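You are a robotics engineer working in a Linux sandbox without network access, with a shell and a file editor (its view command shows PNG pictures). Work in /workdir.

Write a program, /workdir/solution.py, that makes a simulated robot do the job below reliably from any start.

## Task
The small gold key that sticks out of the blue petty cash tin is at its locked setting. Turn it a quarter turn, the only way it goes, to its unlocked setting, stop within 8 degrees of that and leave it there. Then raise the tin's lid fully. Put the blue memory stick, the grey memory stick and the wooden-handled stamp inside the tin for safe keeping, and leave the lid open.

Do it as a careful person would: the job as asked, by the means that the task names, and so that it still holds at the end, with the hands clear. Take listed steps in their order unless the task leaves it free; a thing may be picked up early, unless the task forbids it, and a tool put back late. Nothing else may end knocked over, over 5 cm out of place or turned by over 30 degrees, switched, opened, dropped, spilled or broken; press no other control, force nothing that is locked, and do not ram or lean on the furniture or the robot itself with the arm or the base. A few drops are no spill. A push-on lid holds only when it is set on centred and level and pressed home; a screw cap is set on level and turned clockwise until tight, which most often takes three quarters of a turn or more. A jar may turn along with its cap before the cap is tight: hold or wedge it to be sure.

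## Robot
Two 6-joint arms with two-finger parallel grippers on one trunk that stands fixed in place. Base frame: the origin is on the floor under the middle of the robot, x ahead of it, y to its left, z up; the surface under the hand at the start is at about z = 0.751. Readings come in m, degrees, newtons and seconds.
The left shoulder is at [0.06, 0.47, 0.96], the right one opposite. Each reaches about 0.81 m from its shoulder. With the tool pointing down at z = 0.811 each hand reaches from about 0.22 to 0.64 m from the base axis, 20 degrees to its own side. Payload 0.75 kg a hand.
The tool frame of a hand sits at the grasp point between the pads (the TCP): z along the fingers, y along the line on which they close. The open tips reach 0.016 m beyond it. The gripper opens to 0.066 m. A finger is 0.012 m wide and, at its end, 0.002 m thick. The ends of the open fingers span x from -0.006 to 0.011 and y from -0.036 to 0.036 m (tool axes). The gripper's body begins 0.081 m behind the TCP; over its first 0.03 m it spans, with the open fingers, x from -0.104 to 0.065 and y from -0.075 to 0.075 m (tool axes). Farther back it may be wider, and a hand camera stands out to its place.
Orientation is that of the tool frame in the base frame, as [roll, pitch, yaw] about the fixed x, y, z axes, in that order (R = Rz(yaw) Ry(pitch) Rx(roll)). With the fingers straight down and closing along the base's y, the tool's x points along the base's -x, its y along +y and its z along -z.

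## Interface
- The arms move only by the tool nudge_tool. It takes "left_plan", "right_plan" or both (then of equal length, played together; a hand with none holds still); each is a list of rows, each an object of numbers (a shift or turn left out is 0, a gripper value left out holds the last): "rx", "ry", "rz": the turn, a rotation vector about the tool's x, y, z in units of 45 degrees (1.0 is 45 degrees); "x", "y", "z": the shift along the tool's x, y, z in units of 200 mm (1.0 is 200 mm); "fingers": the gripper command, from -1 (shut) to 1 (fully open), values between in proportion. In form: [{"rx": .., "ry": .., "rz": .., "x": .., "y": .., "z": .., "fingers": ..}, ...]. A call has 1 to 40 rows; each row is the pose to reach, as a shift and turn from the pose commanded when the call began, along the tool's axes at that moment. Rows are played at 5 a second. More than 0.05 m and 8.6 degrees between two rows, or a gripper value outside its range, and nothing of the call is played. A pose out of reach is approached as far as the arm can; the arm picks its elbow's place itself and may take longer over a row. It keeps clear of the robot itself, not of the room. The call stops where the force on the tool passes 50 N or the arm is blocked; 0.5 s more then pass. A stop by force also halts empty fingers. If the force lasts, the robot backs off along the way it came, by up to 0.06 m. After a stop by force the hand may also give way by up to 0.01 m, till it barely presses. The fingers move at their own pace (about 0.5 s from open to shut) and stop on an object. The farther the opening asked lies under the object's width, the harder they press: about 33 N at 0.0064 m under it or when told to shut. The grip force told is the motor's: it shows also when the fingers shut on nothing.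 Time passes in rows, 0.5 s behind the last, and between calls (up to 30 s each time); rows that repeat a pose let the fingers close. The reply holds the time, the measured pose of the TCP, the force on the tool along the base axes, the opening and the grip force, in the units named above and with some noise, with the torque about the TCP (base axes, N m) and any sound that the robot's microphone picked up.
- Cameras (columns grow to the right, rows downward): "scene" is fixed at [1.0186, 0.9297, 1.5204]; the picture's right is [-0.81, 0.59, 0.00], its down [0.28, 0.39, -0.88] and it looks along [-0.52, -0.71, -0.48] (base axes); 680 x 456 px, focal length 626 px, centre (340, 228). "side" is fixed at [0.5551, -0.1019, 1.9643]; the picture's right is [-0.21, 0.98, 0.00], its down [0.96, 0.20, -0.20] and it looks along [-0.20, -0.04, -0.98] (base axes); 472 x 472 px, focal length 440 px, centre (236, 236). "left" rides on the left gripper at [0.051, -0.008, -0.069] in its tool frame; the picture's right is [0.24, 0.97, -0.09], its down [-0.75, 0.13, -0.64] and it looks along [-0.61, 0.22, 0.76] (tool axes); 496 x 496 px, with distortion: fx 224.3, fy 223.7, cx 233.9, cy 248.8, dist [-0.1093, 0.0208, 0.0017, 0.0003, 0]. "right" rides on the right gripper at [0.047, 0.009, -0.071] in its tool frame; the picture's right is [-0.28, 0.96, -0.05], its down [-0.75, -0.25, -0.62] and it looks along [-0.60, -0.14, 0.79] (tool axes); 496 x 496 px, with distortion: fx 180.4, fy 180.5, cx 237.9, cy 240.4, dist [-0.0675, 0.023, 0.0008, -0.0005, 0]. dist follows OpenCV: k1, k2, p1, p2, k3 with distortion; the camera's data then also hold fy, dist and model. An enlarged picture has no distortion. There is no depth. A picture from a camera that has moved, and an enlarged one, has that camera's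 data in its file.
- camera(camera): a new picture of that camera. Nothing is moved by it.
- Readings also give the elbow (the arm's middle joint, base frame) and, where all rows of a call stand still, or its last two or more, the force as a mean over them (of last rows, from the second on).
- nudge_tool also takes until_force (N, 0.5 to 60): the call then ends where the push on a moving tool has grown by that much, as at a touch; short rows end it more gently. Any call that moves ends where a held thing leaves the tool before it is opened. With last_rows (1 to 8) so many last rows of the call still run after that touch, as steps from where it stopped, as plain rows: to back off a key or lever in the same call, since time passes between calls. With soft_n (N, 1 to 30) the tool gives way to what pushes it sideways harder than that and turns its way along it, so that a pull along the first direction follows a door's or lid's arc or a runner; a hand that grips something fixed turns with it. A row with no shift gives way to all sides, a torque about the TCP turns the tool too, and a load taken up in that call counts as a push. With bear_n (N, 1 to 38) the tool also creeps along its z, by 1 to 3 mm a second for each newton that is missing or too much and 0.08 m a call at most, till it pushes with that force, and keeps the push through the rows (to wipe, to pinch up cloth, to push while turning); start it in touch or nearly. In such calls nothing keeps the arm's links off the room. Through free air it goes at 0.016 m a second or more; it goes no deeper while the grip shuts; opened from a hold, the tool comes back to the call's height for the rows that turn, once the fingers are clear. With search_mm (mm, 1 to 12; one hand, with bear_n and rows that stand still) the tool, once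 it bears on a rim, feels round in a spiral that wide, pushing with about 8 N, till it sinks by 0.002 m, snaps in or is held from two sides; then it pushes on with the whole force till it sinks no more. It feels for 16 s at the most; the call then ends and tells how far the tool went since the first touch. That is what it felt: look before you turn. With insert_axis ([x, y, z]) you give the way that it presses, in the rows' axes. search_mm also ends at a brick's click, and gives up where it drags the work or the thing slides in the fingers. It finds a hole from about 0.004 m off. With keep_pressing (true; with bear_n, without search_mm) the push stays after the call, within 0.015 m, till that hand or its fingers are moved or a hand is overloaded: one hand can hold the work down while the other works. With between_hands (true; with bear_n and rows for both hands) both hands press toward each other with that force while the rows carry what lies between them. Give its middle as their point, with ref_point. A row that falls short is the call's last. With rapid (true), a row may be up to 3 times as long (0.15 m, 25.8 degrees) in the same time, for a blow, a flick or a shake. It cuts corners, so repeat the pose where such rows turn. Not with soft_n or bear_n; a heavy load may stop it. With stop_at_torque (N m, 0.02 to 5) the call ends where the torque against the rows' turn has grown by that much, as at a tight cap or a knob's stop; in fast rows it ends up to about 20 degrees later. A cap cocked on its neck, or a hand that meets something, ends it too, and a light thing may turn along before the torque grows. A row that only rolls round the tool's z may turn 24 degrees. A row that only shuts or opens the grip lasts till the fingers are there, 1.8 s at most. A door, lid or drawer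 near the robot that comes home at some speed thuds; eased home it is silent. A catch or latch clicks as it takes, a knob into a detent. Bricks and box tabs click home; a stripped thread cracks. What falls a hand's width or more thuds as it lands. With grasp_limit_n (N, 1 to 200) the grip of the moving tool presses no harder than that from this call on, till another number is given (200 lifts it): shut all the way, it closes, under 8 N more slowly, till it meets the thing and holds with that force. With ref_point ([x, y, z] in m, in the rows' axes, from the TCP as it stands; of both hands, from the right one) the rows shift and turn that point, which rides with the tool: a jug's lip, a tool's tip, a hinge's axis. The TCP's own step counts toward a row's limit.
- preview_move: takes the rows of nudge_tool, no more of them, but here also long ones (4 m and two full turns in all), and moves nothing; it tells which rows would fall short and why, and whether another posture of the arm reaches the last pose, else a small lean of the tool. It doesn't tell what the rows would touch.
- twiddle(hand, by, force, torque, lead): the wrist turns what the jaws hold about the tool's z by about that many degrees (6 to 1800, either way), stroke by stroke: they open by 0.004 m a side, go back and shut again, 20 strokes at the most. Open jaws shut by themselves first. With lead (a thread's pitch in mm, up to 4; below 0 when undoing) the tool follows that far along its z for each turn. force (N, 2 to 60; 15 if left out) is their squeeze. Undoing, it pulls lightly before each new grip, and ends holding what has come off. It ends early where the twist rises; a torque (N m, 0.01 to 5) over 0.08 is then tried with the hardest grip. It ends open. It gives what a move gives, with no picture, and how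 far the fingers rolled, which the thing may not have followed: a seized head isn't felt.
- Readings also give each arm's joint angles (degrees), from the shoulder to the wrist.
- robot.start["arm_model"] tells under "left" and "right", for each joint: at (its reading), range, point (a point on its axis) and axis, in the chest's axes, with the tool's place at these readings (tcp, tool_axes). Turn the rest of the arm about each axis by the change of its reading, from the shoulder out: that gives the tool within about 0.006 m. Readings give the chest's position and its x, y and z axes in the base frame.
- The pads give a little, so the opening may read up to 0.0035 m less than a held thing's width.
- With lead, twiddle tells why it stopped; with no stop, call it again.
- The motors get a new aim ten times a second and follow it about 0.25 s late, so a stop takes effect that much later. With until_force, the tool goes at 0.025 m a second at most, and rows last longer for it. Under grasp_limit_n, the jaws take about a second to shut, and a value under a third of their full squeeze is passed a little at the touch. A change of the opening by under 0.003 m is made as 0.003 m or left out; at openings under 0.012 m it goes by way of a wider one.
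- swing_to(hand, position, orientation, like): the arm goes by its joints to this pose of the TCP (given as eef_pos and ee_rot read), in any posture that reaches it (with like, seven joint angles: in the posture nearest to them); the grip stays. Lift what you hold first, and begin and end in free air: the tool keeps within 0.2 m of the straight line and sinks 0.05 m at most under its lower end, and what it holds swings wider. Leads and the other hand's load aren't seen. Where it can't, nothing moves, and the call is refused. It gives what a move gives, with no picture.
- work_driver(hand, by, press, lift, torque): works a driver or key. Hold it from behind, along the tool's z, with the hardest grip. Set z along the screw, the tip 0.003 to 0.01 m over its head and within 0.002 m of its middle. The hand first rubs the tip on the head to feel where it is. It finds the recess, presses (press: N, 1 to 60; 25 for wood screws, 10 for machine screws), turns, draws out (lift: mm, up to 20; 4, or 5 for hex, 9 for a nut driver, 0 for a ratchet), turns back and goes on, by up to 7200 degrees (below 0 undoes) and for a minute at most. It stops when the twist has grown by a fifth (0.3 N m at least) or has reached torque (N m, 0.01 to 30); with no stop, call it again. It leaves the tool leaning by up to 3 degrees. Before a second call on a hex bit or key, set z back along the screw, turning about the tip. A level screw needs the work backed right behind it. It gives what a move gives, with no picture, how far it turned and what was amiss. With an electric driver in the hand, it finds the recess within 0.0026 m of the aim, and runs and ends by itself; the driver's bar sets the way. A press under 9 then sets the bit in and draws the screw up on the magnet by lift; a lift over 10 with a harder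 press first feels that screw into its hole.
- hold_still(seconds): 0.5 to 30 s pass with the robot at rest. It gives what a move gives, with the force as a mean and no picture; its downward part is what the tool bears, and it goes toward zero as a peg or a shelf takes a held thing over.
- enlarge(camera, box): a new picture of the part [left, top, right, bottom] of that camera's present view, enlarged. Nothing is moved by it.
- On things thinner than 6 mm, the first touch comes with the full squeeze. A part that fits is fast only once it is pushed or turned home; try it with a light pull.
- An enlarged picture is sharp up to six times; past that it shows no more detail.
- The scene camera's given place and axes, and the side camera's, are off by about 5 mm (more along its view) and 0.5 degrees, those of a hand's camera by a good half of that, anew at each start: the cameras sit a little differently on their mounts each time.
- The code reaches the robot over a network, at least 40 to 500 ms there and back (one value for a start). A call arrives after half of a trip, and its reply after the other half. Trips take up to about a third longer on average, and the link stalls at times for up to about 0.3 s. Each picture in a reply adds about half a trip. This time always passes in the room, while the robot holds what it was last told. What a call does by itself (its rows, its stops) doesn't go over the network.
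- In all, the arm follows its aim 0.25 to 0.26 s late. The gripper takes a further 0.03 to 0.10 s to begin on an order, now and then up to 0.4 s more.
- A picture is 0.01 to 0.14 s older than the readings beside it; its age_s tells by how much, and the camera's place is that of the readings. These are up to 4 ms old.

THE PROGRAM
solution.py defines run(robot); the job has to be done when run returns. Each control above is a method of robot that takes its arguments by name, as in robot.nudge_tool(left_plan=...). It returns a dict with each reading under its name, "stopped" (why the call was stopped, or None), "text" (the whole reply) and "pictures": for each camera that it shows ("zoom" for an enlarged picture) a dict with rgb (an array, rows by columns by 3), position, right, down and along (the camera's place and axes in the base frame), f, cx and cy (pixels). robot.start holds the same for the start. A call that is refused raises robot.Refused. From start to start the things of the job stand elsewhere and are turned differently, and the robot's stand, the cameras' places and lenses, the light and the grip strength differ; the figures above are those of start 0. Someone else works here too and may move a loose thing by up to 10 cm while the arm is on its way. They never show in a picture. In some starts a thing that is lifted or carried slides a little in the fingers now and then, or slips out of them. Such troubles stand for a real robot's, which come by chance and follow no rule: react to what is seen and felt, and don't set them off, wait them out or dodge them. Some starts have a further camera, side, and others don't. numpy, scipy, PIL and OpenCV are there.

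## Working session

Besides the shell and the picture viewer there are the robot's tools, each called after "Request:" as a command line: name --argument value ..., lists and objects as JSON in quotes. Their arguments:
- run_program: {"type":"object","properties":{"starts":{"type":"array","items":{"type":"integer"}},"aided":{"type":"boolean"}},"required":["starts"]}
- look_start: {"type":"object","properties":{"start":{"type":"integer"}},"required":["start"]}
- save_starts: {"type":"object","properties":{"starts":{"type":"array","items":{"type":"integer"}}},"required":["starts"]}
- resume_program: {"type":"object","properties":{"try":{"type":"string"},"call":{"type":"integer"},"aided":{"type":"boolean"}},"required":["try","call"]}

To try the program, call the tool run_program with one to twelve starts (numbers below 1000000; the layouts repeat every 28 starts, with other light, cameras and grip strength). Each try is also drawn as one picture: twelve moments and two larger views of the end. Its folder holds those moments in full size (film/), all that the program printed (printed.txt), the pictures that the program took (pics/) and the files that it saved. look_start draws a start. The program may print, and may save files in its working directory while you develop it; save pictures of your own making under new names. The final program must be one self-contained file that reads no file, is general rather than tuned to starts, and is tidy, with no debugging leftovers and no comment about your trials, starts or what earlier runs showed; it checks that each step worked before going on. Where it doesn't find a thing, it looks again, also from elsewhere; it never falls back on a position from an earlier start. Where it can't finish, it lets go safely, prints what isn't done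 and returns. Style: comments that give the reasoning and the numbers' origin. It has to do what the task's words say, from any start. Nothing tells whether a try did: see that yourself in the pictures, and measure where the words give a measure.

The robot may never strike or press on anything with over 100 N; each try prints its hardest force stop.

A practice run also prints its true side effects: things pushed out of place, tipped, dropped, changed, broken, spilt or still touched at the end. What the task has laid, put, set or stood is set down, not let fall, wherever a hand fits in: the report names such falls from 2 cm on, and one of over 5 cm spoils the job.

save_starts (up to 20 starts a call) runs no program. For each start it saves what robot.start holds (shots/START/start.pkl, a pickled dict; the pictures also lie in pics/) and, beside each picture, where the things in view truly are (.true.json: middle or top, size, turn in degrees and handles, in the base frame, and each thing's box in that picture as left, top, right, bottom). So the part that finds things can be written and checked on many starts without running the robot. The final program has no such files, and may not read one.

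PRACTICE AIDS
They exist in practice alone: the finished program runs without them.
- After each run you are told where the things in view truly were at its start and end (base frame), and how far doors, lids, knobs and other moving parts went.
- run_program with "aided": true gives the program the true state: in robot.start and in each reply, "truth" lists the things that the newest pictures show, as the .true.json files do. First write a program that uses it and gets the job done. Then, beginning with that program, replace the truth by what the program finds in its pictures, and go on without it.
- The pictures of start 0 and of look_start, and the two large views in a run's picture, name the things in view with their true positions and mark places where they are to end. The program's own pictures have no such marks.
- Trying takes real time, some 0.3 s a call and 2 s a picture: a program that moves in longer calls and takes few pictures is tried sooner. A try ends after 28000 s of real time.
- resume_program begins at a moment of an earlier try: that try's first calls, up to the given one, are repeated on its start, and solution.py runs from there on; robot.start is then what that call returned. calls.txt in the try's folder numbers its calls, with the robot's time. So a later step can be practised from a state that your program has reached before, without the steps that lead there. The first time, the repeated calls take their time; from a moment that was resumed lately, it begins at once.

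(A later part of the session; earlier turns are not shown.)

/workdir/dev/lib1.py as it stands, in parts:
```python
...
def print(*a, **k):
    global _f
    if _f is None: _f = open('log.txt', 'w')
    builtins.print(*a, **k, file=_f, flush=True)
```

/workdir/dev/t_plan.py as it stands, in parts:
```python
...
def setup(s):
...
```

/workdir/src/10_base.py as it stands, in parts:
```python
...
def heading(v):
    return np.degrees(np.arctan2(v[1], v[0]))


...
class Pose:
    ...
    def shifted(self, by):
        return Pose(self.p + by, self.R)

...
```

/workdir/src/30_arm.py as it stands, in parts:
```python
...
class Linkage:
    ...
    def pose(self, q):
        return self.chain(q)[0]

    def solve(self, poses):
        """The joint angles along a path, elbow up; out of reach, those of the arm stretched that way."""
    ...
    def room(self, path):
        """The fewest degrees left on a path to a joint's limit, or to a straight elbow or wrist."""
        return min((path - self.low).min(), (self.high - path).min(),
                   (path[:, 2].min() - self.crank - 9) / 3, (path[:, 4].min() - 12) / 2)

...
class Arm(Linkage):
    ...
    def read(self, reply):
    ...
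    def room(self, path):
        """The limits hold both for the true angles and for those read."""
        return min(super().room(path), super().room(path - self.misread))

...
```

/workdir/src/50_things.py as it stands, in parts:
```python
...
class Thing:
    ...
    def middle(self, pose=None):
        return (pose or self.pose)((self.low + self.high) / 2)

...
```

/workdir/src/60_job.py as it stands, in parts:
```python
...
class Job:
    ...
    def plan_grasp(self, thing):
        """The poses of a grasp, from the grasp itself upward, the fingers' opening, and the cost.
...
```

Request:
run_program --starts '[20417,53982,118305,204771,333016,410258,527643,609119,745530,812964,903387,987652]' --aided false

```text
start 20417: the program ran to its end; ended at 210 s after 126 calls; force stops 0; side effects: none; picture: runs/055_start20417/film.png
truly, at the start (base frame, m): petty cash tin lock middle [0.517, 0.149, 0.884], turned to 0.0 degrees (shut 0.0, open 90.0); petty cash tin lid middle [0.51, 0.078, 0.926], turned to -0.0 degrees (shut 0.0, open 105.0); backup memory stick middle [0.415, 0.241, 0.749], turned 83.0 degrees; archive memory stick middle [0.68, 0.233, 0.749], turned 84.0 degrees; petty cash tin middle [0.509, 0.076, 0.876], turned 175.0 degrees; paid stamp middle [0.328, 0.358, 0.784], turned -164.0 degrees; laptop lid middle [0.484, -0.526, 0.871], turned to 116.3 degrees (shut 0.0, open 116.0); petty cash key middle [0.518, 0.167, 0.882], turned 175.0 degrees
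truly, at the end (base frame, m): petty cash tin lock middle [0.512, 0.144, 0.882], turned to 90.0 degrees (shut 0.0, open 90.0); petty cash tin lid middle [0.491, -0.058, 0.984], turned to 105.0 degrees (shut 0.0, open 105.0); backup memory stick middle [0.504, 0.057, 0.859], turned 57.0 degrees; cash box top [0.504, 0.071, 0.853], turned 175.0 degrees; archive memory stick middle [0.553, 0.066, 0.859], turned 53.0 degrees; petty cash tin middle [0.504, 0.071, 0.876], turned 175.0 degrees; paid stamp middle [0.43, 0.074, 0.895], turned -116.0 degrees; petty cash key middle [0.512, 0.162, 0.882], turned 170.0 degrees; coin middle [0.456, 0.054, 0.855], turned -170.0 degrees; coin middle [0.543, 0.043, 0.855], turned 97.0 degrees; laptop lid middle [0.484, -0.526, 0.871], turned to 116.3 degrees (shut 0.0, open 116.0); ream of paper middle [0.509, 0.059, 0.823], turned -180.0 degrees; coin middle [0.577, 0.033, 0.855], turned 49.0 degrees; lid middle [0.843, 0.352, 0.955], turned 83.0 degrees; ream of paper middle [0.509, 0.06, 0.771], turned 178.0 degrees; water bottle middle [0.843, 0.352, 0.852], turned 83.0 degrees
truly, parts that move: petty cash tin lock turns from 0 (shut) to 90 (open) degrees: 0 at the start, 0 to 90 on the way, 90 at the end; petty cash tin lid turns from 0 (shut) to 105 (open) degrees: -0 at the start, -0 to 105 on the way, 105 at the end; laptop lid turns from 0 (shut) to 116 (open) degrees: 116.3 at the start, 116.3 to 116.3 on the way, 116.3 at the end; calculator equals key slides from 0 (shut) to 2 (open) mm: -0 at the start, -0 to -0 on the way, -0 at the end

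start 53982: the program ran to its end; ended at 246 s after 144 calls; force stops 0; side effects: none; picture: runs/055_start53982/film.png
truly, at the start (base frame, m): petty cash tin lock middle [0.514, 0.086, 0.887], turned to 0.0 degrees (shut 0.0, open 90.0); petty cash tin lid middle [0.511, 0.015, 0.929], turned to -0.0 degrees (shut 0.0, open 105.0); backup memory stick middle [0.415, 0.162, 0.752], turned 97.0 degrees; archive memory stick middle [0.676, 0.185, 0.752], turned 93.0 degrees; petty cash tin middle [0.511, 0.012, 0.879], turned 178.0 degrees; paid stamp middle [0.294, 0.041, 0.787], turned -96.0 degrees; petty cash key middle [0.514, 0.103, 0.885], turned 178.0 degrees; laptop lid middle [0.534, -0.591, 0.874], turned to 116.3 degrees (shut 0.0, open 116.0)
truly, at the end (base frame, m): petty cash tin lock middle [0.512, 0.085, 0.885], turned to 90.0 degrees (shut 0.0, open 90.0); petty cash tin lid middle [0.505, -0.118, 0.987], turned to 105.0 degrees (shut 0.0, open 105.0); backup memory stick middle [0.516, -0.014, 0.862], turned -139.0 degrees; cash box top [0.509, 0.012, 0.856], turned 179.0 degrees; archive memory stick middle [0.756, 0.156, 0.752], turned 94.0 degrees; petty cash tin middle [0.509, 0.012, 0.879], turned 179.0 degrees; paid stamp middle [0.437, 0.01, 0.898], turned -91.0 degrees; petty cash key middle [0.511, 0.103, 0.885], turned 7.0 degrees; coin middle [0.426, 0.044, 0.858], turned 7.0 degrees; coin middle [0.46, -0.009, 0.858], turned -165.0 degrees; coin middle [0.501, -0.015, 0.858], turned 147.0 degrees; coin middle [0.548, -0.011, 0.858], turned 101.0 degrees; coin middle [0.58, -0.017, 0.858], turned 54.0 degrees; ream of paper middle [0.521, -0.006, 0.826], turned -176.0 degrees; lid middle [0.837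, 0.254, 0.958], turned 116.0 degrees; laptop lid middle [0.534, -0.591, 0.874], turned to 116.3 degrees (shut 0.0, open 116.0)
truly, parts that move: petty cash tin lock turns from 0 (shut) to 90 (open) degrees: 0 at the start, 0 to 90 on the way, 90 at the end; petty cash tin lid turns from 0 (shut) to 105 (open) degrees: -0 at the start, -0 to 105 on the way, 105 at the end; laptop lid turns from 0 (shut) to 116 (open) degrees: 116.3 at the start, 116.3 to 116.3 on the way, 116.3 at the end; calculator divide key slides from 0 (shut) to 2 (open) mm: -0 at the start, -0 to -0 on the way, -0 at the end; calculator power-off key slides from 0 (shut) to 2 (open) mm: -0 at the start, -0 to -0 on the way, -0 at the end; calculator times key slides from 0 (shut) to 2 (open) mm: -0 at the start, -0 to -0 on the way, -0 at the end
Leaving the grey memory stick: it couldn't be put in.
Not done: setting the grey memory stick down in the tin.

start 118305: the program ran to its end; ended at 203 s after 115 calls; force stops 0; side effects: none; picture: runs/055_start118305/film.png
truly, at the start (base frame, m): petty cash tin lock middle [0.517, 0.149, 0.884], turned to 0.0 degrees (shut 0.0, open 90.0); petty cash tin lid middle [0.51, 0.078, 0.926], turned to -0.0 degrees (shut 0.0, open 105.0); backup memory stick middle [0.415, 0.241, 0.749], turned 83.0 degrees; archive memory stick middle [0.68, 0.233, 0.749], turned 84.0 degrees; petty cash tin middle [0.509, 0.076, 0.876], turned 175.0 degrees; paid stamp middle [0.328, 0.358, 0.784], turned -164.0 degrees; laptop lid middle [0.484, -0.526, 0.871], turned to 116.3 degrees (shut 0.0, open 116.0); petty cash key middle [0.518, 0.167, 0.882], turned 175.0 degrees
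truly, at the end (base frame, m): petty cash tin lock middle [0.519, 0.143, 0.882], turned to 90.0 degrees (shut 0.0, open 90.0); petty cash tin lid middle [0.496, -0.059, 0.984], turned to 105.0 degrees (shut 0.0, open 105.0); backup memory stick middle [0.511, 0.056, 0.859], turned 57.0 degrees; archive memory stick middle [0.557, 0.064, 0.858], turned 72.0 degrees; petty cash tin middle [0.51, 0.07, 0.876], turned 174.0 degrees; paid stamp middle [0.439, 0.074, 0.895], turned -115.0 degrees; petty cash key middle [0.519, 0.161, 0.882], turned -1.0 degrees; coin middle [0.46, 0.054, 0.855], turned -170.0 degrees; coin middle [0.549, 0.044, 0.855], turned 96.0 degrees; laptop lid middle [0.484, -0.526, 0.871], turned to 116.3 degrees (shut 0.0, open 116.0); ream of paper middle [0.509, 0.059, 0.823], turned -179.0 degrees; coin middle [0.579, 0.036, 0.855], turned 49.0 degrees; lid middle [0.843, 0.352, 0.955], turned 83.0 degrees; ream of paper middle [0.509, 0.059, 0.771], turned 178.0 degrees; water bottle middle [0.843, 0.352, 0.852], turned 83.0 degrees
truly, parts that move: petty cash tin lock turns from 0 (shut) to 90 (open) degrees: 0 at the start, 0 to 90 on the way, 90 at the end; petty cash tin lid turns from 0 (shut) to 105 (open) degrees: -0 at the start, -0 to 105 on the way, 105 at the end; laptop lid turns from 0 (shut) to 116 (open) degrees: 116.3 at the start, 116.3 to 116.3 on the way, 116.3 at the end; calculator divide key slides from 0 (shut) to 2 (open) mm: -0 at the start, -0 to -0 on the way, -0 at the end; calculator power-off key slides from 0 (shut) to 2 (open) mm: -0 at the start, -0 to -0 on the way, -0 at the end; calculator times key slides from 0 (shut) to 2 (open) mm: -0 at the start, -0 to -0 on the way, -0 at the end; calculator root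 key slides from 0 (shut) to 2 (open) mm: -0 at the start, -0 to -0 on the way, -0 at the end

start 204771: the program ran to its end; ended at 177 s after 110 calls; force stops 0; side effects: none; picture: runs/055_start204771/film.png
truly, at the start (base frame, m): petty cash tin lock middle [0.413, 0.045, 0.881], turned to 0.0 degrees (shut 0.0, open 90.0); petty cash tin lid middle [0.408, -0.026, 0.923], turned to -0.0 degrees (shut 0.0, open 105.0); backup memory stick middle [0.314, 0.128, 0.746], turned 90.0 degrees; archive memory stick middle [0.591, 0.155, 0.746], turned 91.0 degrees; petty cash tin middle [0.408, -0.029, 0.873], turned 177.0 degrees; paid stamp middle [0.321, 0.222, 0.781], turned -170.0 degrees; petty cash key middle [0.413, 0.062, 0.879], turned 177.0 degrees; laptop lid middle [0.394, -0.637, 0.868], turned to 116.3 degrees (shut 0.0, open 116.0); ream of paper middle [0.417, -0.051, 0.82], turned -179.0 degrees
truly, at the end (base frame, m): petty cash tin lock middle [0.406, 0.041, 0.879], turned to 89.3 degrees (shut 0.0, open 90.0); petty cash tin lid middle [0.401, -0.163, 0.981], turned to 105.0 degrees (shut 0.0, open 105.0); backup memory stick middle [0.417, -0.031, 0.856], turned 38.0 degrees; cash box top [0.403, -0.033, 0.85], turned 179.0 degrees; archive memory stick middle [0.39, -0.069, 0.856], turned 35.0 degrees; petty cash tin middle [0.403, -0.033, 0.873], turned 179.0 degrees; paid stamp middle [0.331, -0.034, 0.892], turned -117.0 degrees; petty cash key middle [0.405, 0.058, 0.879], turned 8.0 degrees; coin middle [0.355, -0.054, 0.851], turned -165.0 degrees; coin middle [0.399, -0.059, 0.851], turned 148.0 degrees; coin middle [0.445, -0.055, 0.851], turned 102.0 degrees; laptop lid middle [0.394, -0.637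, 0.868], turned to 116.3 degrees (shut 0.0, open 116.0); coin middle [0.475, -0.061, 0.851], turned 54.0 degrees; ream of paper middle [0.417, -0.051, 0.82], turned -179.0 degrees; ream of paper middle [0.417, -0.051, 0.768], turned 179.0 degrees; lid middle [0.769, 0.191, 0.952], turned 115.0 degrees
truly, parts that move: petty cash tin lock turns from 0 (shut) to 90 (open) degrees: 0 at the start, 0 to 90 on the way, 89.3 at the end; petty cash tin lid turns from 0 (shut) to 105 (open) degrees: -0 at the start, -0 to 105 on the way, 105 at the end; laptop lid turns from 0 (shut) to 116 (open) degrees: 116.3 at the start, 116.3 to 116.3 on the way, 116.3 at the end; calculator memory minus key slides from 0 (shut) to 2 (open) mm: -0 at the start, -0 to -0 on the way, -0 at the end; calculator recall key slides from 0 (shut) to 2 (open) mm: -0 at the start, -0 to -0 on the way, -0 at the end; calculator seven key slides from 0 (shut) to 2 (open) mm: -0 at the start, -0 to -0 on the way, -0 at the end

start 333016: the program ran to its end; ended at 204 s after 109 calls; force stops 0; side effects: none; picture: runs/055_start333016/film.png
truly, at the start (base frame, m): petty cash tin lid middle [0.461, 0.307, 0.925], turned to -0.0 degrees (shut 0.0, open 105.0); backup memory stick middle [0.283, 0.383, 0.749], turned 130.0 degrees; archive memory stick middle [0.492, 0.542, 0.749], turned 123.0 degrees; petty cash tin middle [0.462, 0.305, 0.875], turned -136.0 degrees; paid stamp middle [0.232, 0.331, 0.784], turned -33.0 degrees; petty cash key middle [0.399, 0.37, 0.881], turned -136.0 degrees; ream of paper middle [0.466, 0.285, 0.823], turned -139.0 degrees
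truly, at the end (base frame, m): petty cash tin lock middle [0.417, 0.353, 0.881], turned to 90.0 degrees (shut 0.0, open 90.0); petty cash tin lid middle [0.559, 0.207, 0.983], turned to 105.0 degrees (shut 0.0, open 105.0); backup memory stick middle [0.491, 0.286, 0.859], turned -93.0 degrees; archive memory stick middle [0.486, 0.319, 0.858], turned -111.0 degrees; petty cash tin middle [0.468, 0.3, 0.875], turned -136.0 degrees; paid stamp middle [0.419, 0.247, 0.894], turned -65.0 degrees; petty cash key middle [0.404, 0.365, 0.881], turned 45.0 degrees; ream of paper middle [0.466, 0.285, 0.823], turned -139.0 degrees; lid middle [0.532, 0.71, 0.955], turned 160.0 degrees; ream of paper middle [0.466, 0.285, 0.771], turned -141.0 degrees; water bottle middle [0.532, 0.71, 0.851], turned 160.0 degrees
truly, parts that move: petty cash tin lid turns from 0 (shut) to 105 (open) degrees: -0 at the start, -0 to 105 on the way, 105 at the end; petty cash tin lock turns from 0 (shut) to 90 (open) degrees: 0 at the start, 0 to 90 on the way, 90 at the end; calculator divide key slides from 0 (shut) to 2 (open) mm: -0 at the start, -0 to -0 on the way, -0 at the end

start 410258: the program ran to its end; ended at 187 s after 114 calls; force stops 0; side effects: none; picture: runs/055_start410258/film.png
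truly, at the start (base frame, m): petty cash tin lock middle [0.485, 0.078, 0.893], turned to 0.0 degrees (shut 0.0, open 90.0); petty cash tin lid middle [0.495, 0.008, 0.935], turned to -0.0 degrees (shut 0.0, open 105.0); backup memory stick middle [0.394, 0.199, 0.759], turned 100.0 degrees; archive memory stick middle [0.674, 0.212, 0.759], turned 100.0 degrees; petty cash tin middle [0.496, 0.005, 0.885], turned -171.0 degrees; paid stamp middle [0.292, 0.097, 0.794], turned -113.0 degrees; petty cash key middle [0.482, 0.095, 0.892], turned -171.0 degrees; laptop lid middle [0.56, -0.597, 0.88], turned to 116.3 degrees (shut 0.0, open 116.0)
truly, at the end (base frame, m): petty cash tin lock middle [0.484, 0.076, 0.891], turned to 90.0 degrees (shut 0.0, open 90.0); petty cash tin lid middle [0.513, -0.125, 0.993], turned to 105.0 degrees (shut 0.0, open 105.0); backup memory stick middle [0.498, -0.01, 0.868], turned -116.0 degrees; archive memory stick middle [0.522, 0.02, 0.869], turned 45.0 degrees; petty cash tin middle [0.493, 0.003, 0.885], turned -171.0 degrees; paid stamp middle [0.421, -0.01, 0.904], turned -110.0 degrees; petty cash key middle [0.479, 0.093, 0.892], turned -178.0 degrees; coin middle [0.405, 0.017, 0.864], turned 17.0 degrees; coin middle [0.45, -0.026, 0.864], turned -155.0 degrees; coin middle [0.537, -0.01, 0.864], turned 111.0 degrees; ream of paper middle [0.509, -0.014, 0.833], turned -172.0 degrees; ream of paper middle [0.509, -0.014, 0.781], turned -174.0 degrees; laptop lid middle [0.56, -0.597, 0.88], turned to 116.3 degrees (shut 0.0, open 116.0); lid middle [0.838, 0.272, 0.965], turned 100.0 degrees
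truly, parts that move: petty cash tin lock turns from 0 (shut) to 90 (open) degrees: 0 at the start, 0 to 90 on the way, 90 at the end; petty cash tin lid turns from 0 (shut) to 105 (open) degrees: -0 at the start, -0 to 105 on the way, 105 at the end; laptop lid turns from 0 (shut) to 116 (open) degrees: 116.3 at the start, 116.3 to 116.3 on the way, 116.3 at the end; calculator power-off key slides from 0 (shut) to 2 (open) mm: -0 at the start, -0 to -0 on the way, -0 at the end; calculator divide key slides from 0 (shut) to 2 (open) mm: -0 at the start, -0 to -0 on the way, -0 at the end; calculator times key slides from 0 (shut) to 2 (open) mm: -0 at the start, -0 to -0 on the way, -0 at the end

start 527643: the program ran to its end; ended at 187 s after 122 calls; force stops 0; side effects: none; picture: runs/055_start527643/film.png
truly, at the start (base frame, m): petty cash tin lock middle [0.512, 0.084, 0.89], turned to 0.0 degrees (shut 0.0, open 90.0); petty cash tin lid middle [0.513, 0.013, 0.932], turned to -0.0 degrees (shut 0.0, open 105.0); backup memory stick middle [0.409, 0.17, 0.756], turned 95.0 degrees; archive memory stick middle [0.69, 0.196, 0.756], turned 93.0 degrees; petty cash tin middle [0.513, 0.011, 0.882], turned -178.0 degrees; paid stamp middle [0.394, 0.252, 0.791], turned -56.0 degrees; laptop lid middle [0.521, -0.614, 0.877], turned to 116.3 degrees (shut 0.0, open 116.0); petty cash key middle [0.51, 0.102, 0.888], turned -178.0 degrees
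truly, at the end (base frame, m): petty cash tin lock middle [0.516, 0.08, 0.888], turned to 90.0 degrees (shut 0.0, open 90.0); petty cash tin lid middle [0.515, -0.123, 0.99], turned to 105.0 degrees (shut 0.0, open 105.0); backup memory stick middle [0.532, -0.009, 0.865], turned -116.0 degrees; cash box top [0.515, 0.007, 0.86], turned 180.0 degrees; archive memory stick middle [0.5, -0.027, 0.866], turned 45.0 degrees; petty cash tin middle [0.515, 0.007, 0.882], turned 180.0 degrees; paid stamp middle [0.443, 0.017, 0.9], turned -50.0 degrees; petty cash key middle [0.515, 0.098, 0.888], turned 4.0 degrees; coin middle [0.467, -0.015, 0.861], turned -164.0 degrees; coin middle [0.555, -0.015, 0.861], turned 102.0 degrees; coin middle [0.587, -0.02, 0.861], turned 55.0 degrees; ream of paper middle [0.517, -0.029, 0.83], turned -177.0 degrees; laptop lid middle [0.521, -0.614, 0.877], turned to 116.3 degrees (shut 0.0, open 116.0); ream of paper middle [0.517, -0.028, 0.778], turned -179.0 degrees; lid middle [0.878, 0.279, 0.962], turned 104.0 degrees
truly, parts that move: petty cash tin lock turns from 0 (shut) to 90 (open) degrees: 0 at the start, 0 to 90 on the way, 90 at the end; petty cash tin lid turns from 0 (shut) to 105 (open) degrees: -0 at the start, -0 to 105 on the way, 105 at the end; laptop lid turns from 0 (shut) to 116 (open) degrees: 116.3 at the start, 116.3 to 116.3 on the way, 116.3 at the end

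start 609119: the program ran to its end; ended at 173 s after 117 calls; force stops 0; side effects: none; picture: runs/055_start609119/film.png
truly, at the start (base frame, m): petty cash tin lock middle [0.413, 0.045, 0.881], turned to 0.0 degrees (shut 0.0, open 90.0); petty cash tin lid middle [0.408, -0.026, 0.923], turned to -0.0 degrees (shut 0.0, open 105.0); backup memory stick middle [0.314, 0.128, 0.746], turned 90.0 degrees; archive memory stick middle [0.591, 0.155, 0.746], turned 91.0 degrees; petty cash tin middle [0.408, -0.029, 0.873], turned 177.0 degrees; paid stamp middle [0.321, 0.222, 0.781], turned -170.0 degrees; petty cash key middle [0.413, 0.062, 0.879], turned 177.0 degrees; laptop lid middle [0.394, -0.637, 0.868], turned to 116.3 degrees (shut 0.0, open 116.0); ream of paper middle [0.417, -0.051, 0.82], turned -179.0 degrees
truly, at the end (base frame, m): petty cash tin lock middle [0.414, 0.04, 0.879], turned to 90.0 degrees (shut 0.0, open 90.0); petty cash tin lid middle [0.401, -0.163, 0.981], turned to 105.0 degrees (shut 0.0, open 105.0); backup memory stick middle [0.423, -0.036, 0.855], turned 39.0 degrees; archive memory stick middle [0.471, -0.04, 0.856], turned 56.0 degrees; petty cash tin middle [0.408, -0.034, 0.873], turned 177.0 degrees; paid stamp middle [0.354, -0.035, 0.892], turned -136.0 degrees; petty cash key middle [0.414, 0.057, 0.879], turned 2.0 degrees; coin middle [0.403, -0.06, 0.851], turned 146.0 degrees; laptop lid middle [0.394, -0.637, 0.868], turned to 116.3 degrees (shut 0.0, open 116.0); ream of paper middle [0.417, -0.052, 0.82], turned -179.0 degrees; ream of paper middle [0.417, -0.051, 0.768], turned 179.0 degrees; lid middle [0.769, 0.191, 0.952], turned 115.0 degrees
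truly, parts that move: petty cash tin lock turns from 0 (shut) to 90 (open) degrees: 0 at the start, 0 to 90 on the way, 90 at the end; petty cash tin lid turns from 0 (shut) to 105 (open) degrees: -0 at the start, -0 to 105 on the way, 105 at the end; laptop lid turns from 0 (shut) to 116 (open) degrees: 116.3 at the start, 116.3 to 116.3 on the way, 116.3 at the end

start 745530: the program ran to its end; ended at 178 s after 111 calls; force stops 0; side effects: none; picture: runs/055_start745530/film.png
truly, at the start (base frame, m): petty cash tin lock middle [0.485, 0.078, 0.893], turned to 0.0 degrees (shut 0.0, open 90.0); petty cash tin lid middle [0.495, 0.008, 0.935], turned to -0.0 degrees (shut 0.0, open 105.0); backup memory stick middle [0.394, 0.199, 0.759], turned 100.0 degrees; archive memory stick middle [0.674, 0.212, 0.759], turned 100.0 degrees; petty cash tin middle [0.496, 0.005, 0.885], turned -171.0 degrees; paid stamp middle [0.292, 0.097, 0.794], turned -113.0 degrees; petty cash key middle [0.482, 0.095, 0.892], turned -171.0 degrees; laptop lid middle [0.56, -0.597, 0.88], turned to 116.3 degrees (shut 0.0, open 116.0)
truly, at the end (base frame, m): petty cash tin lock middle [0.483, 0.076, 0.891], turned to 90.0 degrees (shut 0.0, open 90.0); petty cash tin lid middle [0.515, -0.126, 0.993], turned to 105.0 degrees (shut 0.0, open 105.0); backup memory stick middle [0.498, -0.013, 0.868], turned -117.0 degrees; cash box top [0.493, 0.003, 0.863], turned -171.0 degrees; archive memory stick middle [0.52, 0.018, 0.869], turned 45.0 degrees; petty cash tin middle [0.493, 0.003, 0.885], turned -171.0 degrees; paid stamp middle [0.424, -0.01, 0.903], turned -111.0 degrees; petty cash key middle [0.479, 0.093, 0.892], turned 15.0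 degrees; coin middle [0.48, 0.033, 0.864], turned -76.0 degrees; coin middle [0.449, 0.023, 0.864], turned -29.0 degrees; coin middle [0.404, 0.02, 0.864], turned 18.0 degrees; coin middle [0.524, 0.036, 0.864], turned -123.0 degrees; coin middle [0.567, 0.048, 0.864], turned -171.0 degrees; coin middle [0.449, -0.026, 0.864], turned -155.0 degrees; coin middle [0.536, -0.013, 0.864], turned 111.0 degrees; coin middle [0.569, -0.011, 0.864], turned 64.0 degrees
truly, parts that move: petty cash tin lock turns from 0 (shut) to 90 (open) degrees: 0 at the start, 0 to 90 on the way, 90 at the end; petty cash tin lid turns from 0 (shut) to 105 (open) degrees: -0 at the start, -0 to 105 on the way, 105 at the end; laptop lid turns from 0 (shut) to 116 (open) degrees: 116.3 at the start, 116.3 to 116.3 on the way, 116.3 at the end; calculator equals key slides from 0 (shut) to 2 (open) mm: -0 at the start, -0 to -0 on the way, -0 at the end

start 812964: the program ran to its end; ended at 161 s after 103 calls; force stops 0; side effects: none; picture: runs/055_start812964/film.png
truly, at the start (base frame, m): petty cash tin lock middle [0.412, 0.358, 0.883], turned to 0.0 degrees (shut 0.0, open 90.0); petty cash tin lid middle [0.461, 0.307, 0.925], turned to -0.0 degrees (shut 0.0, open 105.0); backup memory stick middle [0.283, 0.383, 0.749], turned 130.0 degrees; archive memory stick middle [0.492, 0.542, 0.749], turned 123.0 degrees; petty cash tin middle [0.462, 0.305, 0.875], turned -136.0 degrees; paid stamp middle [0.232, 0.331, 0.784], turned -33.0 degrees; petty cash key middle [0.399, 0.37, 0.881], turned -136.0 degrees; ream of paper middle [0.466, 0.285, 0.823], turned -139.0 degrees
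truly, at the end (base frame, m): petty cash tin lock middle [0.416, 0.356, 0.881], turned to 90.0 degrees (shut 0.0, open 90.0); petty cash tin lid middle [0.556, 0.209, 0.983], turned to 105.0 degrees (shut 0.0, open 105.0); backup memory stick middle [0.489, 0.288, 0.858], turned -92.0 degrees; cash box top [0.466, 0.302, 0.853], turned -136.0 degrees; archive memory stick middle [0.488, 0.321, 0.859], turned 70.0 degrees; petty cash tin middle [0.466, 0.302, 0.875], turned -136.0 degrees; paid stamp middle [0.413, 0.251, 0.894], turned -66.0 degrees; petty cash key middle [0.402, 0.368, 0.881], turned 45.0 degrees; coin middle [0.446, 0.253, 0.854], turned -120.0 degrees; ream of paper middle [0.466, 0.285, 0.823], turned -139.0 degrees; coin middle [0.536, 0.333, 0.854], turned 99.0 degrees; lid middle [0.532, 0.71, 0.955], turned 160.0 degrees; ream of paper middle [0.466, 0.285, 0.771], turned -141.0 degrees; water bottle middle [0.532, 0.71, 0.851], turned 160.0 degrees
truly, parts that move: petty cash tin lock turns from 0 (shut) to 90 (open) degrees: 0 at the start, 0 to 90 on the way, 90 at the end; petty cash tin lid turns from 0 (shut) to 105 (open) degrees: -0 at the start, -0 to 105 on the way, 105 at the end; calculator equals key slides from 0 (shut) to 2 (open) mm: -0 at the start, -0 to -0 on the way, -0 at the end

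start 903387: the program ran to its end; ended at 205 s after 125 calls; force stops 0; side effects: none; picture: runs/055_start903387/film.png
truly, at the start (base frame, m): petty cash tin lock middle [0.475, 0.123, 0.894], turned to 0.0 degrees (shut 0.0, open 90.0); petty cash tin lid middle [0.482, 0.053, 0.936], turned to -0.0 degrees (shut 0.0, open 105.0); backup memory stick middle [0.36, 0.204, 0.759], turned 97.0 degrees; archive memory stick middle [0.638, 0.209, 0.759], turned 93.0 degrees; petty cash tin middle [0.482, 0.05, 0.886], turned -174.0 degrees; paid stamp middle [0.299, 0.275, 0.794], turned -129.0 degrees; petty cash key middle [0.472, 0.141, 0.892], turned -174.0 degrees; laptop lid middle [0.555, -0.568, 0.881], turned to 116.3 degrees (shut 0.0, open 116.0)
truly, at the end (base frame, m): petty cash tin lock middle [0.476, 0.122, 0.892], turned to 90.0 degrees (shut 0.0, open 90.0); petty cash tin lid middle [0.493, -0.081, 0.994], turned to 105.0 degrees (shut 0.0, open 105.0); backup memory stick middle [0.481, 0.049, 0.868], turned -116.0 degrees; cash box top [0.481, 0.049, 0.863], turned -175.0 degrees; archive memory stick middle [0.546, 0.024, 0.87], turned 55.0 degrees; petty cash tin middle [0.481, 0.049, 0.886], turned -175.0 degrees; paid stamp middle [0.41, 0.039, 0.905], turned -84.0 degrees; petty cash key middle [0.472, 0.14, 0.892], turned 7.0 degrees; coin middle [0.435, 0.022, 0.864], turned -158.0 degrees; coin middle [0.479, 0.021, 0.864], turned 155.0 degrees; coin middle [0.523, 0.031, 0.864], turned 107.0 degrees; coin middle [0.553, 0.03, 0.864], turned 61.0 degrees; ream of paper middle [0.497, 0.015, 0.833], turned -171.0 degrees; laptop lid middle [0.555, -0.568, 0.881], turned to 116.3 degrees (shut 0.0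, open 116.0); ream of paper middle [0.497, 0.015, 0.781], turned -173.0 degrees; lid middle [0.833, 0.36, 0.965], turned 92.0 degrees
truly, parts that move: petty cash tin lock turns from 0 (shut) to 90 (open) degrees: 0 at the start, 0 to 90 on the way, 90 at the end; petty cash tin lid turns from 0 (shut) to 105 (open) degrees: -0 at the start, -0 to 105 on the way, 105 at the end; laptop lid turns from 0 (shut) to 116 (open) degrees: 116.3 at the start, 116.3 to 116.3 on the way, 116.3 at the end

start 987652: the program ran to its end; ended at 254 s after 168 calls; force stops 0; side effects: none; picture: runs/055_start987652/film.png
truly, at the start (base frame, m): petty cash tin lock middle [0.479, 0.048, 0.879], turned to 0.0 degrees (shut 0.0, open 90.0); petty cash tin lid middle [0.475, -0.023, 0.921], turned to -0.0 degrees (shut 0.0, open 105.0); backup memory stick middle [0.37, 0.161, 0.745], turned 85.0 degrees; archive memory stick middle [0.652, 0.122, 0.745], turned 91.0 degrees; petty cash tin middle [0.475, -0.025, 0.871], turned 178.0 degrees; paid stamp middle [0.313, 0.235, 0.78], turned -57.0 degrees; petty cash key middle [0.479, 0.066, 0.877], turned 178.0 degrees; ream of paper middle [0.474, -0.055, 0.819], turned 180.0 degrees
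truly, at the end (base frame, m): petty cash tin lock middle [0.48, 0.045, 0.877], turned to 90.0 degrees (shut 0.0, open 90.0); petty cash tin lid middle [0.469, -0.158, 0.979], turned to 105.0 degrees (shut 0.0, open 105.0); backup memory stick middle [0.476, -0.028, 0.853], turned 62.0 degrees; cash box top [0.475, -0.028, 0.849], turned 177.0 degrees; archive memory stick middle [0.482, -0.065, 0.855], turned 64.0 degrees; petty cash tin middle [0.475, -0.028, 0.871], turned 177.0 degrees; paid stamp middle [0.4, -0.025, 0.89], turned -117.0 degrees; petty cash key middle [0.48, 0.063, 0.877], turned 1.0 degrees; coin middle [0.469, 0.002, 0.85], turned -89.0 degrees; coin middle [0.393, 0.006, 0.85], turned 5.0 degrees; coin middle [0.512, -0.005, 0.85], turned -136.0 degrees; coin middle [0.557, -0.002, 0.85], turned 177.0 degrees; coin middle [0.426, -0.048, 0.85], turned -167.0 degrees; coin middle [0.47, -0.055, 0.85], turned 146.0 degrees; coin middle [0.514, -0.052, 0.85], turned 99.0 degrees; coin middle [0.394, -0.051, 0.85], turned -120.0 degrees
truly, parts that move: petty cash tin lock turns from 0 (shut) to 90 (open) degrees: 0 at the start, 0 to 90 on the way, 90 at the end; petty cash tin lid turns from 0 (shut) to 105 (open) degrees: -0 at the start, -0 to 105 on the way, 105 at the end; calculator power-off key slides from 0 (shut) to 2 (open) mm: -0 at the start, -0 to -0 on the way, -0 at the end; calculator divide key slides from 0 (shut) to 2 (open) mm: -0 at the start, -0 to -0 on the way, -0 at the end; calculator root key slides from 0 (shut) to 2 (open) mm: -0 at the start, -0 to -0 on the way, -0 at the end; calculator times key slides from 0 (shut) to 2 (open) mm: -0 at the start, -0 to -0 on the way, -0 at the end
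```

View /workdir/runs/055_start53982/film.png

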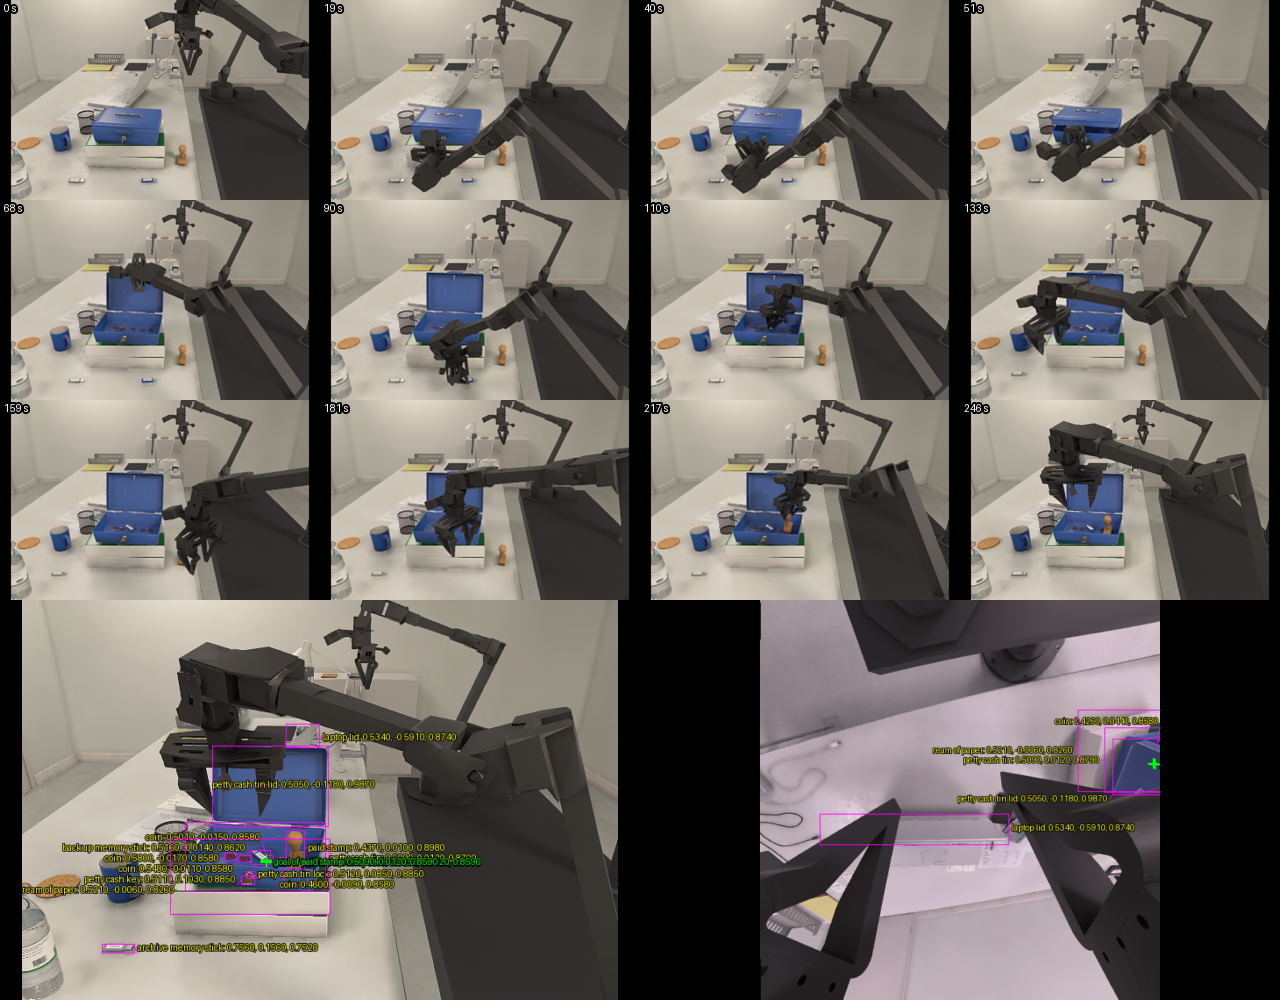

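```bash
cd /workdir; cp -r src dev/src_bak9; cp solution.py dev/solution_054.py; sed -n 55,144p runs/055_start53982/calls.txt | awk '{printf "%s:%s:%s ", $1,$2,substr($4,1,3)}'; echo; ls runs/055_start53982/pics | grep png | tr '\n' ' '; cat dev/load.py; cat dev/t_map.py
```

```text
55:92.7:nud 56:93.7:nud 57:95.0:nud 58:98.0:nud 59:103.8:nud 60:104.1:enl 61:106.4:nud 62:107.6:nud 63:108.8:nud 64:109.8:nud 65:110.9:nud 66:111.9:nud 67:114.2:nud 68:115.4:nud 69:115.8:enl 70:119.6:nud 71:120.0:enl 72:124.8:nud 73:125.2:enl 74:127.5:nud 75:127.8:enl 76:130.1:nud 77:132.6:nud 78:132.9:enl 79:135.7:nud 80:136.0:enl 81:138.7:nud 82:139.0:enl 83:141.8:nud 84:142.1:enl 85:144.6:nud 86:145.0:enl 87:147.5:nud 88:147.8:enl 89:151.2:nud 90:151.5:enl 91:154.7:nud 92:155.0:enl 93:158.8:nud 94:159.2:enl 95:163.1:nud 96:163.4:enl 97:164.4:enl 98:165.2:enl 99:165.9:enl 100:166.8:enl 101:172.2:nud 102:172.5:enl 103:174.9:nud 104:175.2:enl 105:177.7:nud 106:178.0:enl 107:181.4:nud 108:181.8:enl 109:185.0:nud 110:185.3:enl 111:189.1:nud 112:189.4:enl 113:193.0:nud 114:193.3:enl 115:194.3:enl 116:195.1:enl 117:195.9:enl 118:196.7:enl 119:199.3:nud 120:201.8:nud 121:202.1:enl 122:204.3:nud 123:204.6:enl 124:206.1:nud 125:207.3:nud 126:209.1:nud 127:211.6:nud 128:214.0:nud 129:214.4:enl 130:216.6:nud 131:217.8:nud 132:218.9:nud 133:219.9:nud 134:221.0:nud 135:223.1:nud 136:224.4:nud 137:224.7:enl 138:228.4:nud 139:228.7:enl 140:233.7:nud 141:234.0:enl 142:238.6:nud 143:239.0:enl 144:245.8:nud 
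000_left.png 000_right.png 000_scene.png 000_side.png 001_zoom.png 002_zoom.png 006_zoom.png 009_zoom.png 011_zoom.png 018_zoom.png 028_zoom.png 036_zoom.png 039_zoom.png 045_zoom.png 058_zoom.png 061_zoom.png 063_zoom.png 076_zoom.png 086_zoom.png 089_zoom.png 092_zoom.png 094_zoom.png 098_zoom.png 100_zoom.png 102_zoom.png 105_zoom.png 107_zoom.png 109_zoom.png 112_zoom.png 114_zoom.png 116_zoom.png 119_zoom.png 120_zoom.png 121_zoom.png 122_zoom.png 123_zoom.png 126_zoom.png 128_zoom.png 130_zoom.png 133_zoom.png 135_zoom.png 137_zoom.png 140_zoom.png 141_zoom.png 142_zoom.png 143_zoom.png 144_zoom.png 147_zoom.png 150_zoom.png 156_zoom.png 165_zoom.png 168_zoom.png 170_zoom.png 172_zoom.png import glob,pickle,json,numpy as np,cv2,sys,time
from PIL import Image
np.set_printoptions(precision=4,suppress=True,linewidth=200)
for _f in sorted(glob.glob('/workdir/src/*.py')):
    exec(compile(open(_f).read(),_f,'exec'))
def ld(f): return pickle.load(open(f,'rb'))
def true_tin(T):
    t=T['petty cash tin']; p=np.array(t['centre']); p[2]=t['foot_top_z'][0]
    return level_pose(p,t['yaw']+180)
def shot(s):
    T={}
    for f in glob.glob(f'/workdir/shots/{s}/pics/*.true.json'):
        for t in json.load(open(f))['things']: T[t['name']]=t
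    return ld(f'/workdir/shots/{s}/start.pkl'),T
SHOTS=sorted(int(f.split('/')[-1]) for f in glob.glob('/workdir/shots/*'))
def mont(ims,cols,out='/workdir/dev/m1.png',size=None):
    ims=[np.clip(i,0,255).astype(np.uint8) for i in ims]
    ims=[np.dstack([i]*3) if i.ndim==2 else i for i in ims]
    if size: ims=[cv2.resize(i,(size,int(size*i.shape[0]/i.shape[1])),interpolation=cv2.INTER_AREA) for i in ims]
    w=max(i.shape[1] for i in ims);h=max(i.shape[0] for i in ims)
    W=np.zeros((-(-len(ims)//cols)*h,cols*w,3),np.uint8)
    for j,i in enumerate(ims): W[(j//cols)*h:(j//cols)*h+i.shape[0],(j%cols)*w:(j%cols)*w+i.shape[1]]=i
    Image.fromarray(W).save(out)
def dots(im,px,c,r=1):
    for x,y in np.reshape(px,(-1,2)): cv2.circle(im,(int(round(x)),int(round(y))),r,c,-1)
class FakeArm(Linkage):
    def __init__(s,d):
        super().__init__(ld('/workdir/shots/0/start.pkl'),d['cam']); s.reading=Pose(d['p'],d['R']); s.read_q=s.solve([s.reading])[0]; s.width=d['w']
def view_of(d):
    return View(d['pic'],'hand',FakeArm(d)) if d['cam'] in('left','right') else View(d['pic'],d['cam'])
def draw_tin(v,b,reach=3):
    b.set_camera(v); im=v.rgb.copy(); im[v.hidden]*=[1,.6,.6]
    for part,c in BLUE_PARTS+METAL_PARTS:
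        cv2.polylines(im,[cv2.convexHull(np.clip(v.project(b.placed(c,part)),-1e4,1e4).astype(np.float32)).round().astype(np.int32)],True,(255,255,0),1)
    dots(im,tin_edges(v,b,reach)[2],(255,0,0),1); return im
exec(open('/workdir/dev/t_plan.py').read().split("def describe")[0])
def one(a):
    s,n,z=a; j=setup(s); j.belief.x[11]=105; th=j.things[0]; j.things[1].pose=j.stamp.pose=None; o=f"{s} n{n:.3f} "
    for u in ((-.2,-.13,-.06,0,.06,.13,.2,.27) if z else (-.085,-.05,0,.05,.085)):
        for yaw in (0,45,90,135):
            ext=abs(np.sin(np.radians(yaw)))*.02
            th.pose=(j.reams*level_pose([u,REAMS[1]+n+ext,-REAMS[2]],yaw)) if z else j.belief.tin*level_pose([u,n,FLOOR],yaw)
            c=j.plan_grasp(th)[1]; o+='.' if c<20 else '+' if c<66 else 'X'
        o+=' '
    return o
if __name__=='__main__':
    print('\n'.join(Pool(2).map(one,[(s,n,z) for s in map(int,sys.argv[1:]) for n,z in [(.012,1),(.026,1),(.04,1),(.06,1),(.1,1),(.18,1),(.045,0),(0,0),(-.045,0)]],1)))
```

```bash
cd /workdir; cat dev/t_plan.py; cat > dev/t_far.py <<'EOF'
exec(open('/workdir/dev/t_plan.py').read().split("def describe")[0])
j=setup(26); j.belief.x[11]=105
print(j.arm.lengths, j.arm.lengths.sum(), j.arm.crank, j.arm.shoulder, j.arm.low, j.arm.high, j.desk)
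th=j.things[1]; j.things[0].pose=None
print(th.pose.p, heading(th.pose.R[:,0]), th.middle())
p0=th.pose
for k in np.linspace(0,1.2,7):
    th.pose=p0.shifted(np.array([0.08,-0.029,0])*k)
    poses,c,o=j.plan_grasp(th)
    q=j.arm.solve(poses)
    print(round(k,1), th.middle(), round(np.linalg.norm(th.middle()-j.arm.shoulder),3), round(c,1), o, poses[0].R[:,2].round(2), q[0].round(0), round(j.arm.room(q),1))
EOF
OMP_NUM_THREADS=1 python dev/t_far.py
```

```text
exec(open('/workdir/dev/load.py').read())
import os
from multiprocessing import Pool
def setup(s):
    st,T=shot(s); t=true_tin(T)
    class Rb: start=st
    j=Job(Rb); j.belief.x[6:10]=[*t.p,heading(t.R[:,0])]
    f=f'/workdir/dev/reams{s}.pkl'
    if not os.path.exists(f):
        v=View(st['pictures']['scene'],'scene'); b,q=j.belief.match(v,tin_edges,14); b.set_camera(v); r=b.tin.inverse()*find_reams(v,b); pickle.dump((r.p,r.R),open(f,'wb'))
    j.reams=j.belief.tin*Pose(*ld(f))
    for th,n,dy in zip(j.things,('backup memory stick','archive memory stick','paid stamp'),(90,90,0)):
        x=T[n]; th.pose=level_pose([*x['centre'][:2],j.desk],x['yaw']+dy)*level_pose([-.006*(dy>0),0,0],0)
    j.arm=min(j.arms,key=lambda a:j.plan_key(a)[1]); return j
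def describe(j,th,poses,cost,opening):
    g=poses[0]; y=g.R[:,1]
    return f" | {th.name[:4]} c{cost:.0f} o{opening*1000:.0f} p{np.degrees(np.arcsin(-g.R[2,0])):.0f} l{np.degrees(np.arcsin(y[2])):.0f} y{wrap(heading(y)-heading(th.pose.R[:,0])):.0f} r{j.arm.room(j.arm.solve(poses)):.0f}"
def one(s):
    t0=time.time(); j=setup(s); hand,c=j.plan_key(j.arm); o=f"{s:2d} {j.arm.side[0]} key{c:.0f}{hand if c>1 else ''} {time.time()-t0:.0f}s"
    j.belief.x[11]=105
    for th in j.things:
        t0=time.time(); poses,cost,opening=j.plan_grasp(th); o+=describe(j,th,poses,cost,opening)
        j.held=th,poses[0].inverse()*th.pose,poses[0]; j.arm.width=min(opening-th.SPARE+.003,.054)
        p,c=j.plan_place(); th.stowed=True; th.pose=p*j.held[1]; j.held=None
        o+=f" > c{c:.0f} {(j.belief.tin.local(th.middle())[:2]*1000).round().astype(int)} t{np.degrees(np.arccos(min(th.pose.R[2,2],1))):.0f} {time.time()-t0:.0f}s"
    return o
if __name__=='__main__':
    for o in Pool(2).map(one,[int(a) for a in sys.argv[1:]] or range(28)): print(' '.join(o.split()))
[0.3059 0.2999 0.1997] 0.8055163976692752 11.24102052073172 [0.0597 0.4702 0.9599] [-175. -104.    2. -175. -105. -175.] [175.  70. 178. 175. 126. 175.] 0.748
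[0.682  0.1853 0.748 ] -177.00000000000003 [0.676 0.185 0.752]
0.0 [0.676 0.185 0.752] 0.71 1.7 0.034 [ 0.49 -0.13 -0.86] [ 27.  63.  46. -10.  41.  30.] 6.6
0.2 [0.692  0.1792 0.752 ] 0.726 3.7 0.034 [ 0.56 -0.21 -0.8 ] [25. 63. 50. -6. 31. 29.] 7.2
0.4 [0.708  0.1734 0.752 ] 0.743 4.5 0.034 [ 0.63 -0.2  -0.75] [ 26.  65.  48. -12.  27.  35.] 5.1
0.6 [0.724  0.1676 0.752 ] 0.759 12.1 0.034 [ 0.67 -0.28 -0.69] [25. 67. 46. -4. 21. 22.] 3.0
0.8 [0.74   0.1618 0.752 ] 0.775 88.3 0.034 [ 0.67 -0.28 -0.69] [25. 73. 32. -3. 28. 20.] -3.5
1.0 [0.756 0.156 0.752] 0.792 182.3 0.034 [ 0.09 -0.1  -0.99] [23. 78. 11.  3. 83. 26.] -8.4
1.2 [0.772  0.1502 0.752 ] 0.808 182.5 0.034 [ 0.09 -0.1  -0.99] [23. 78. 11.  3. 83. 26.] -8.4
```

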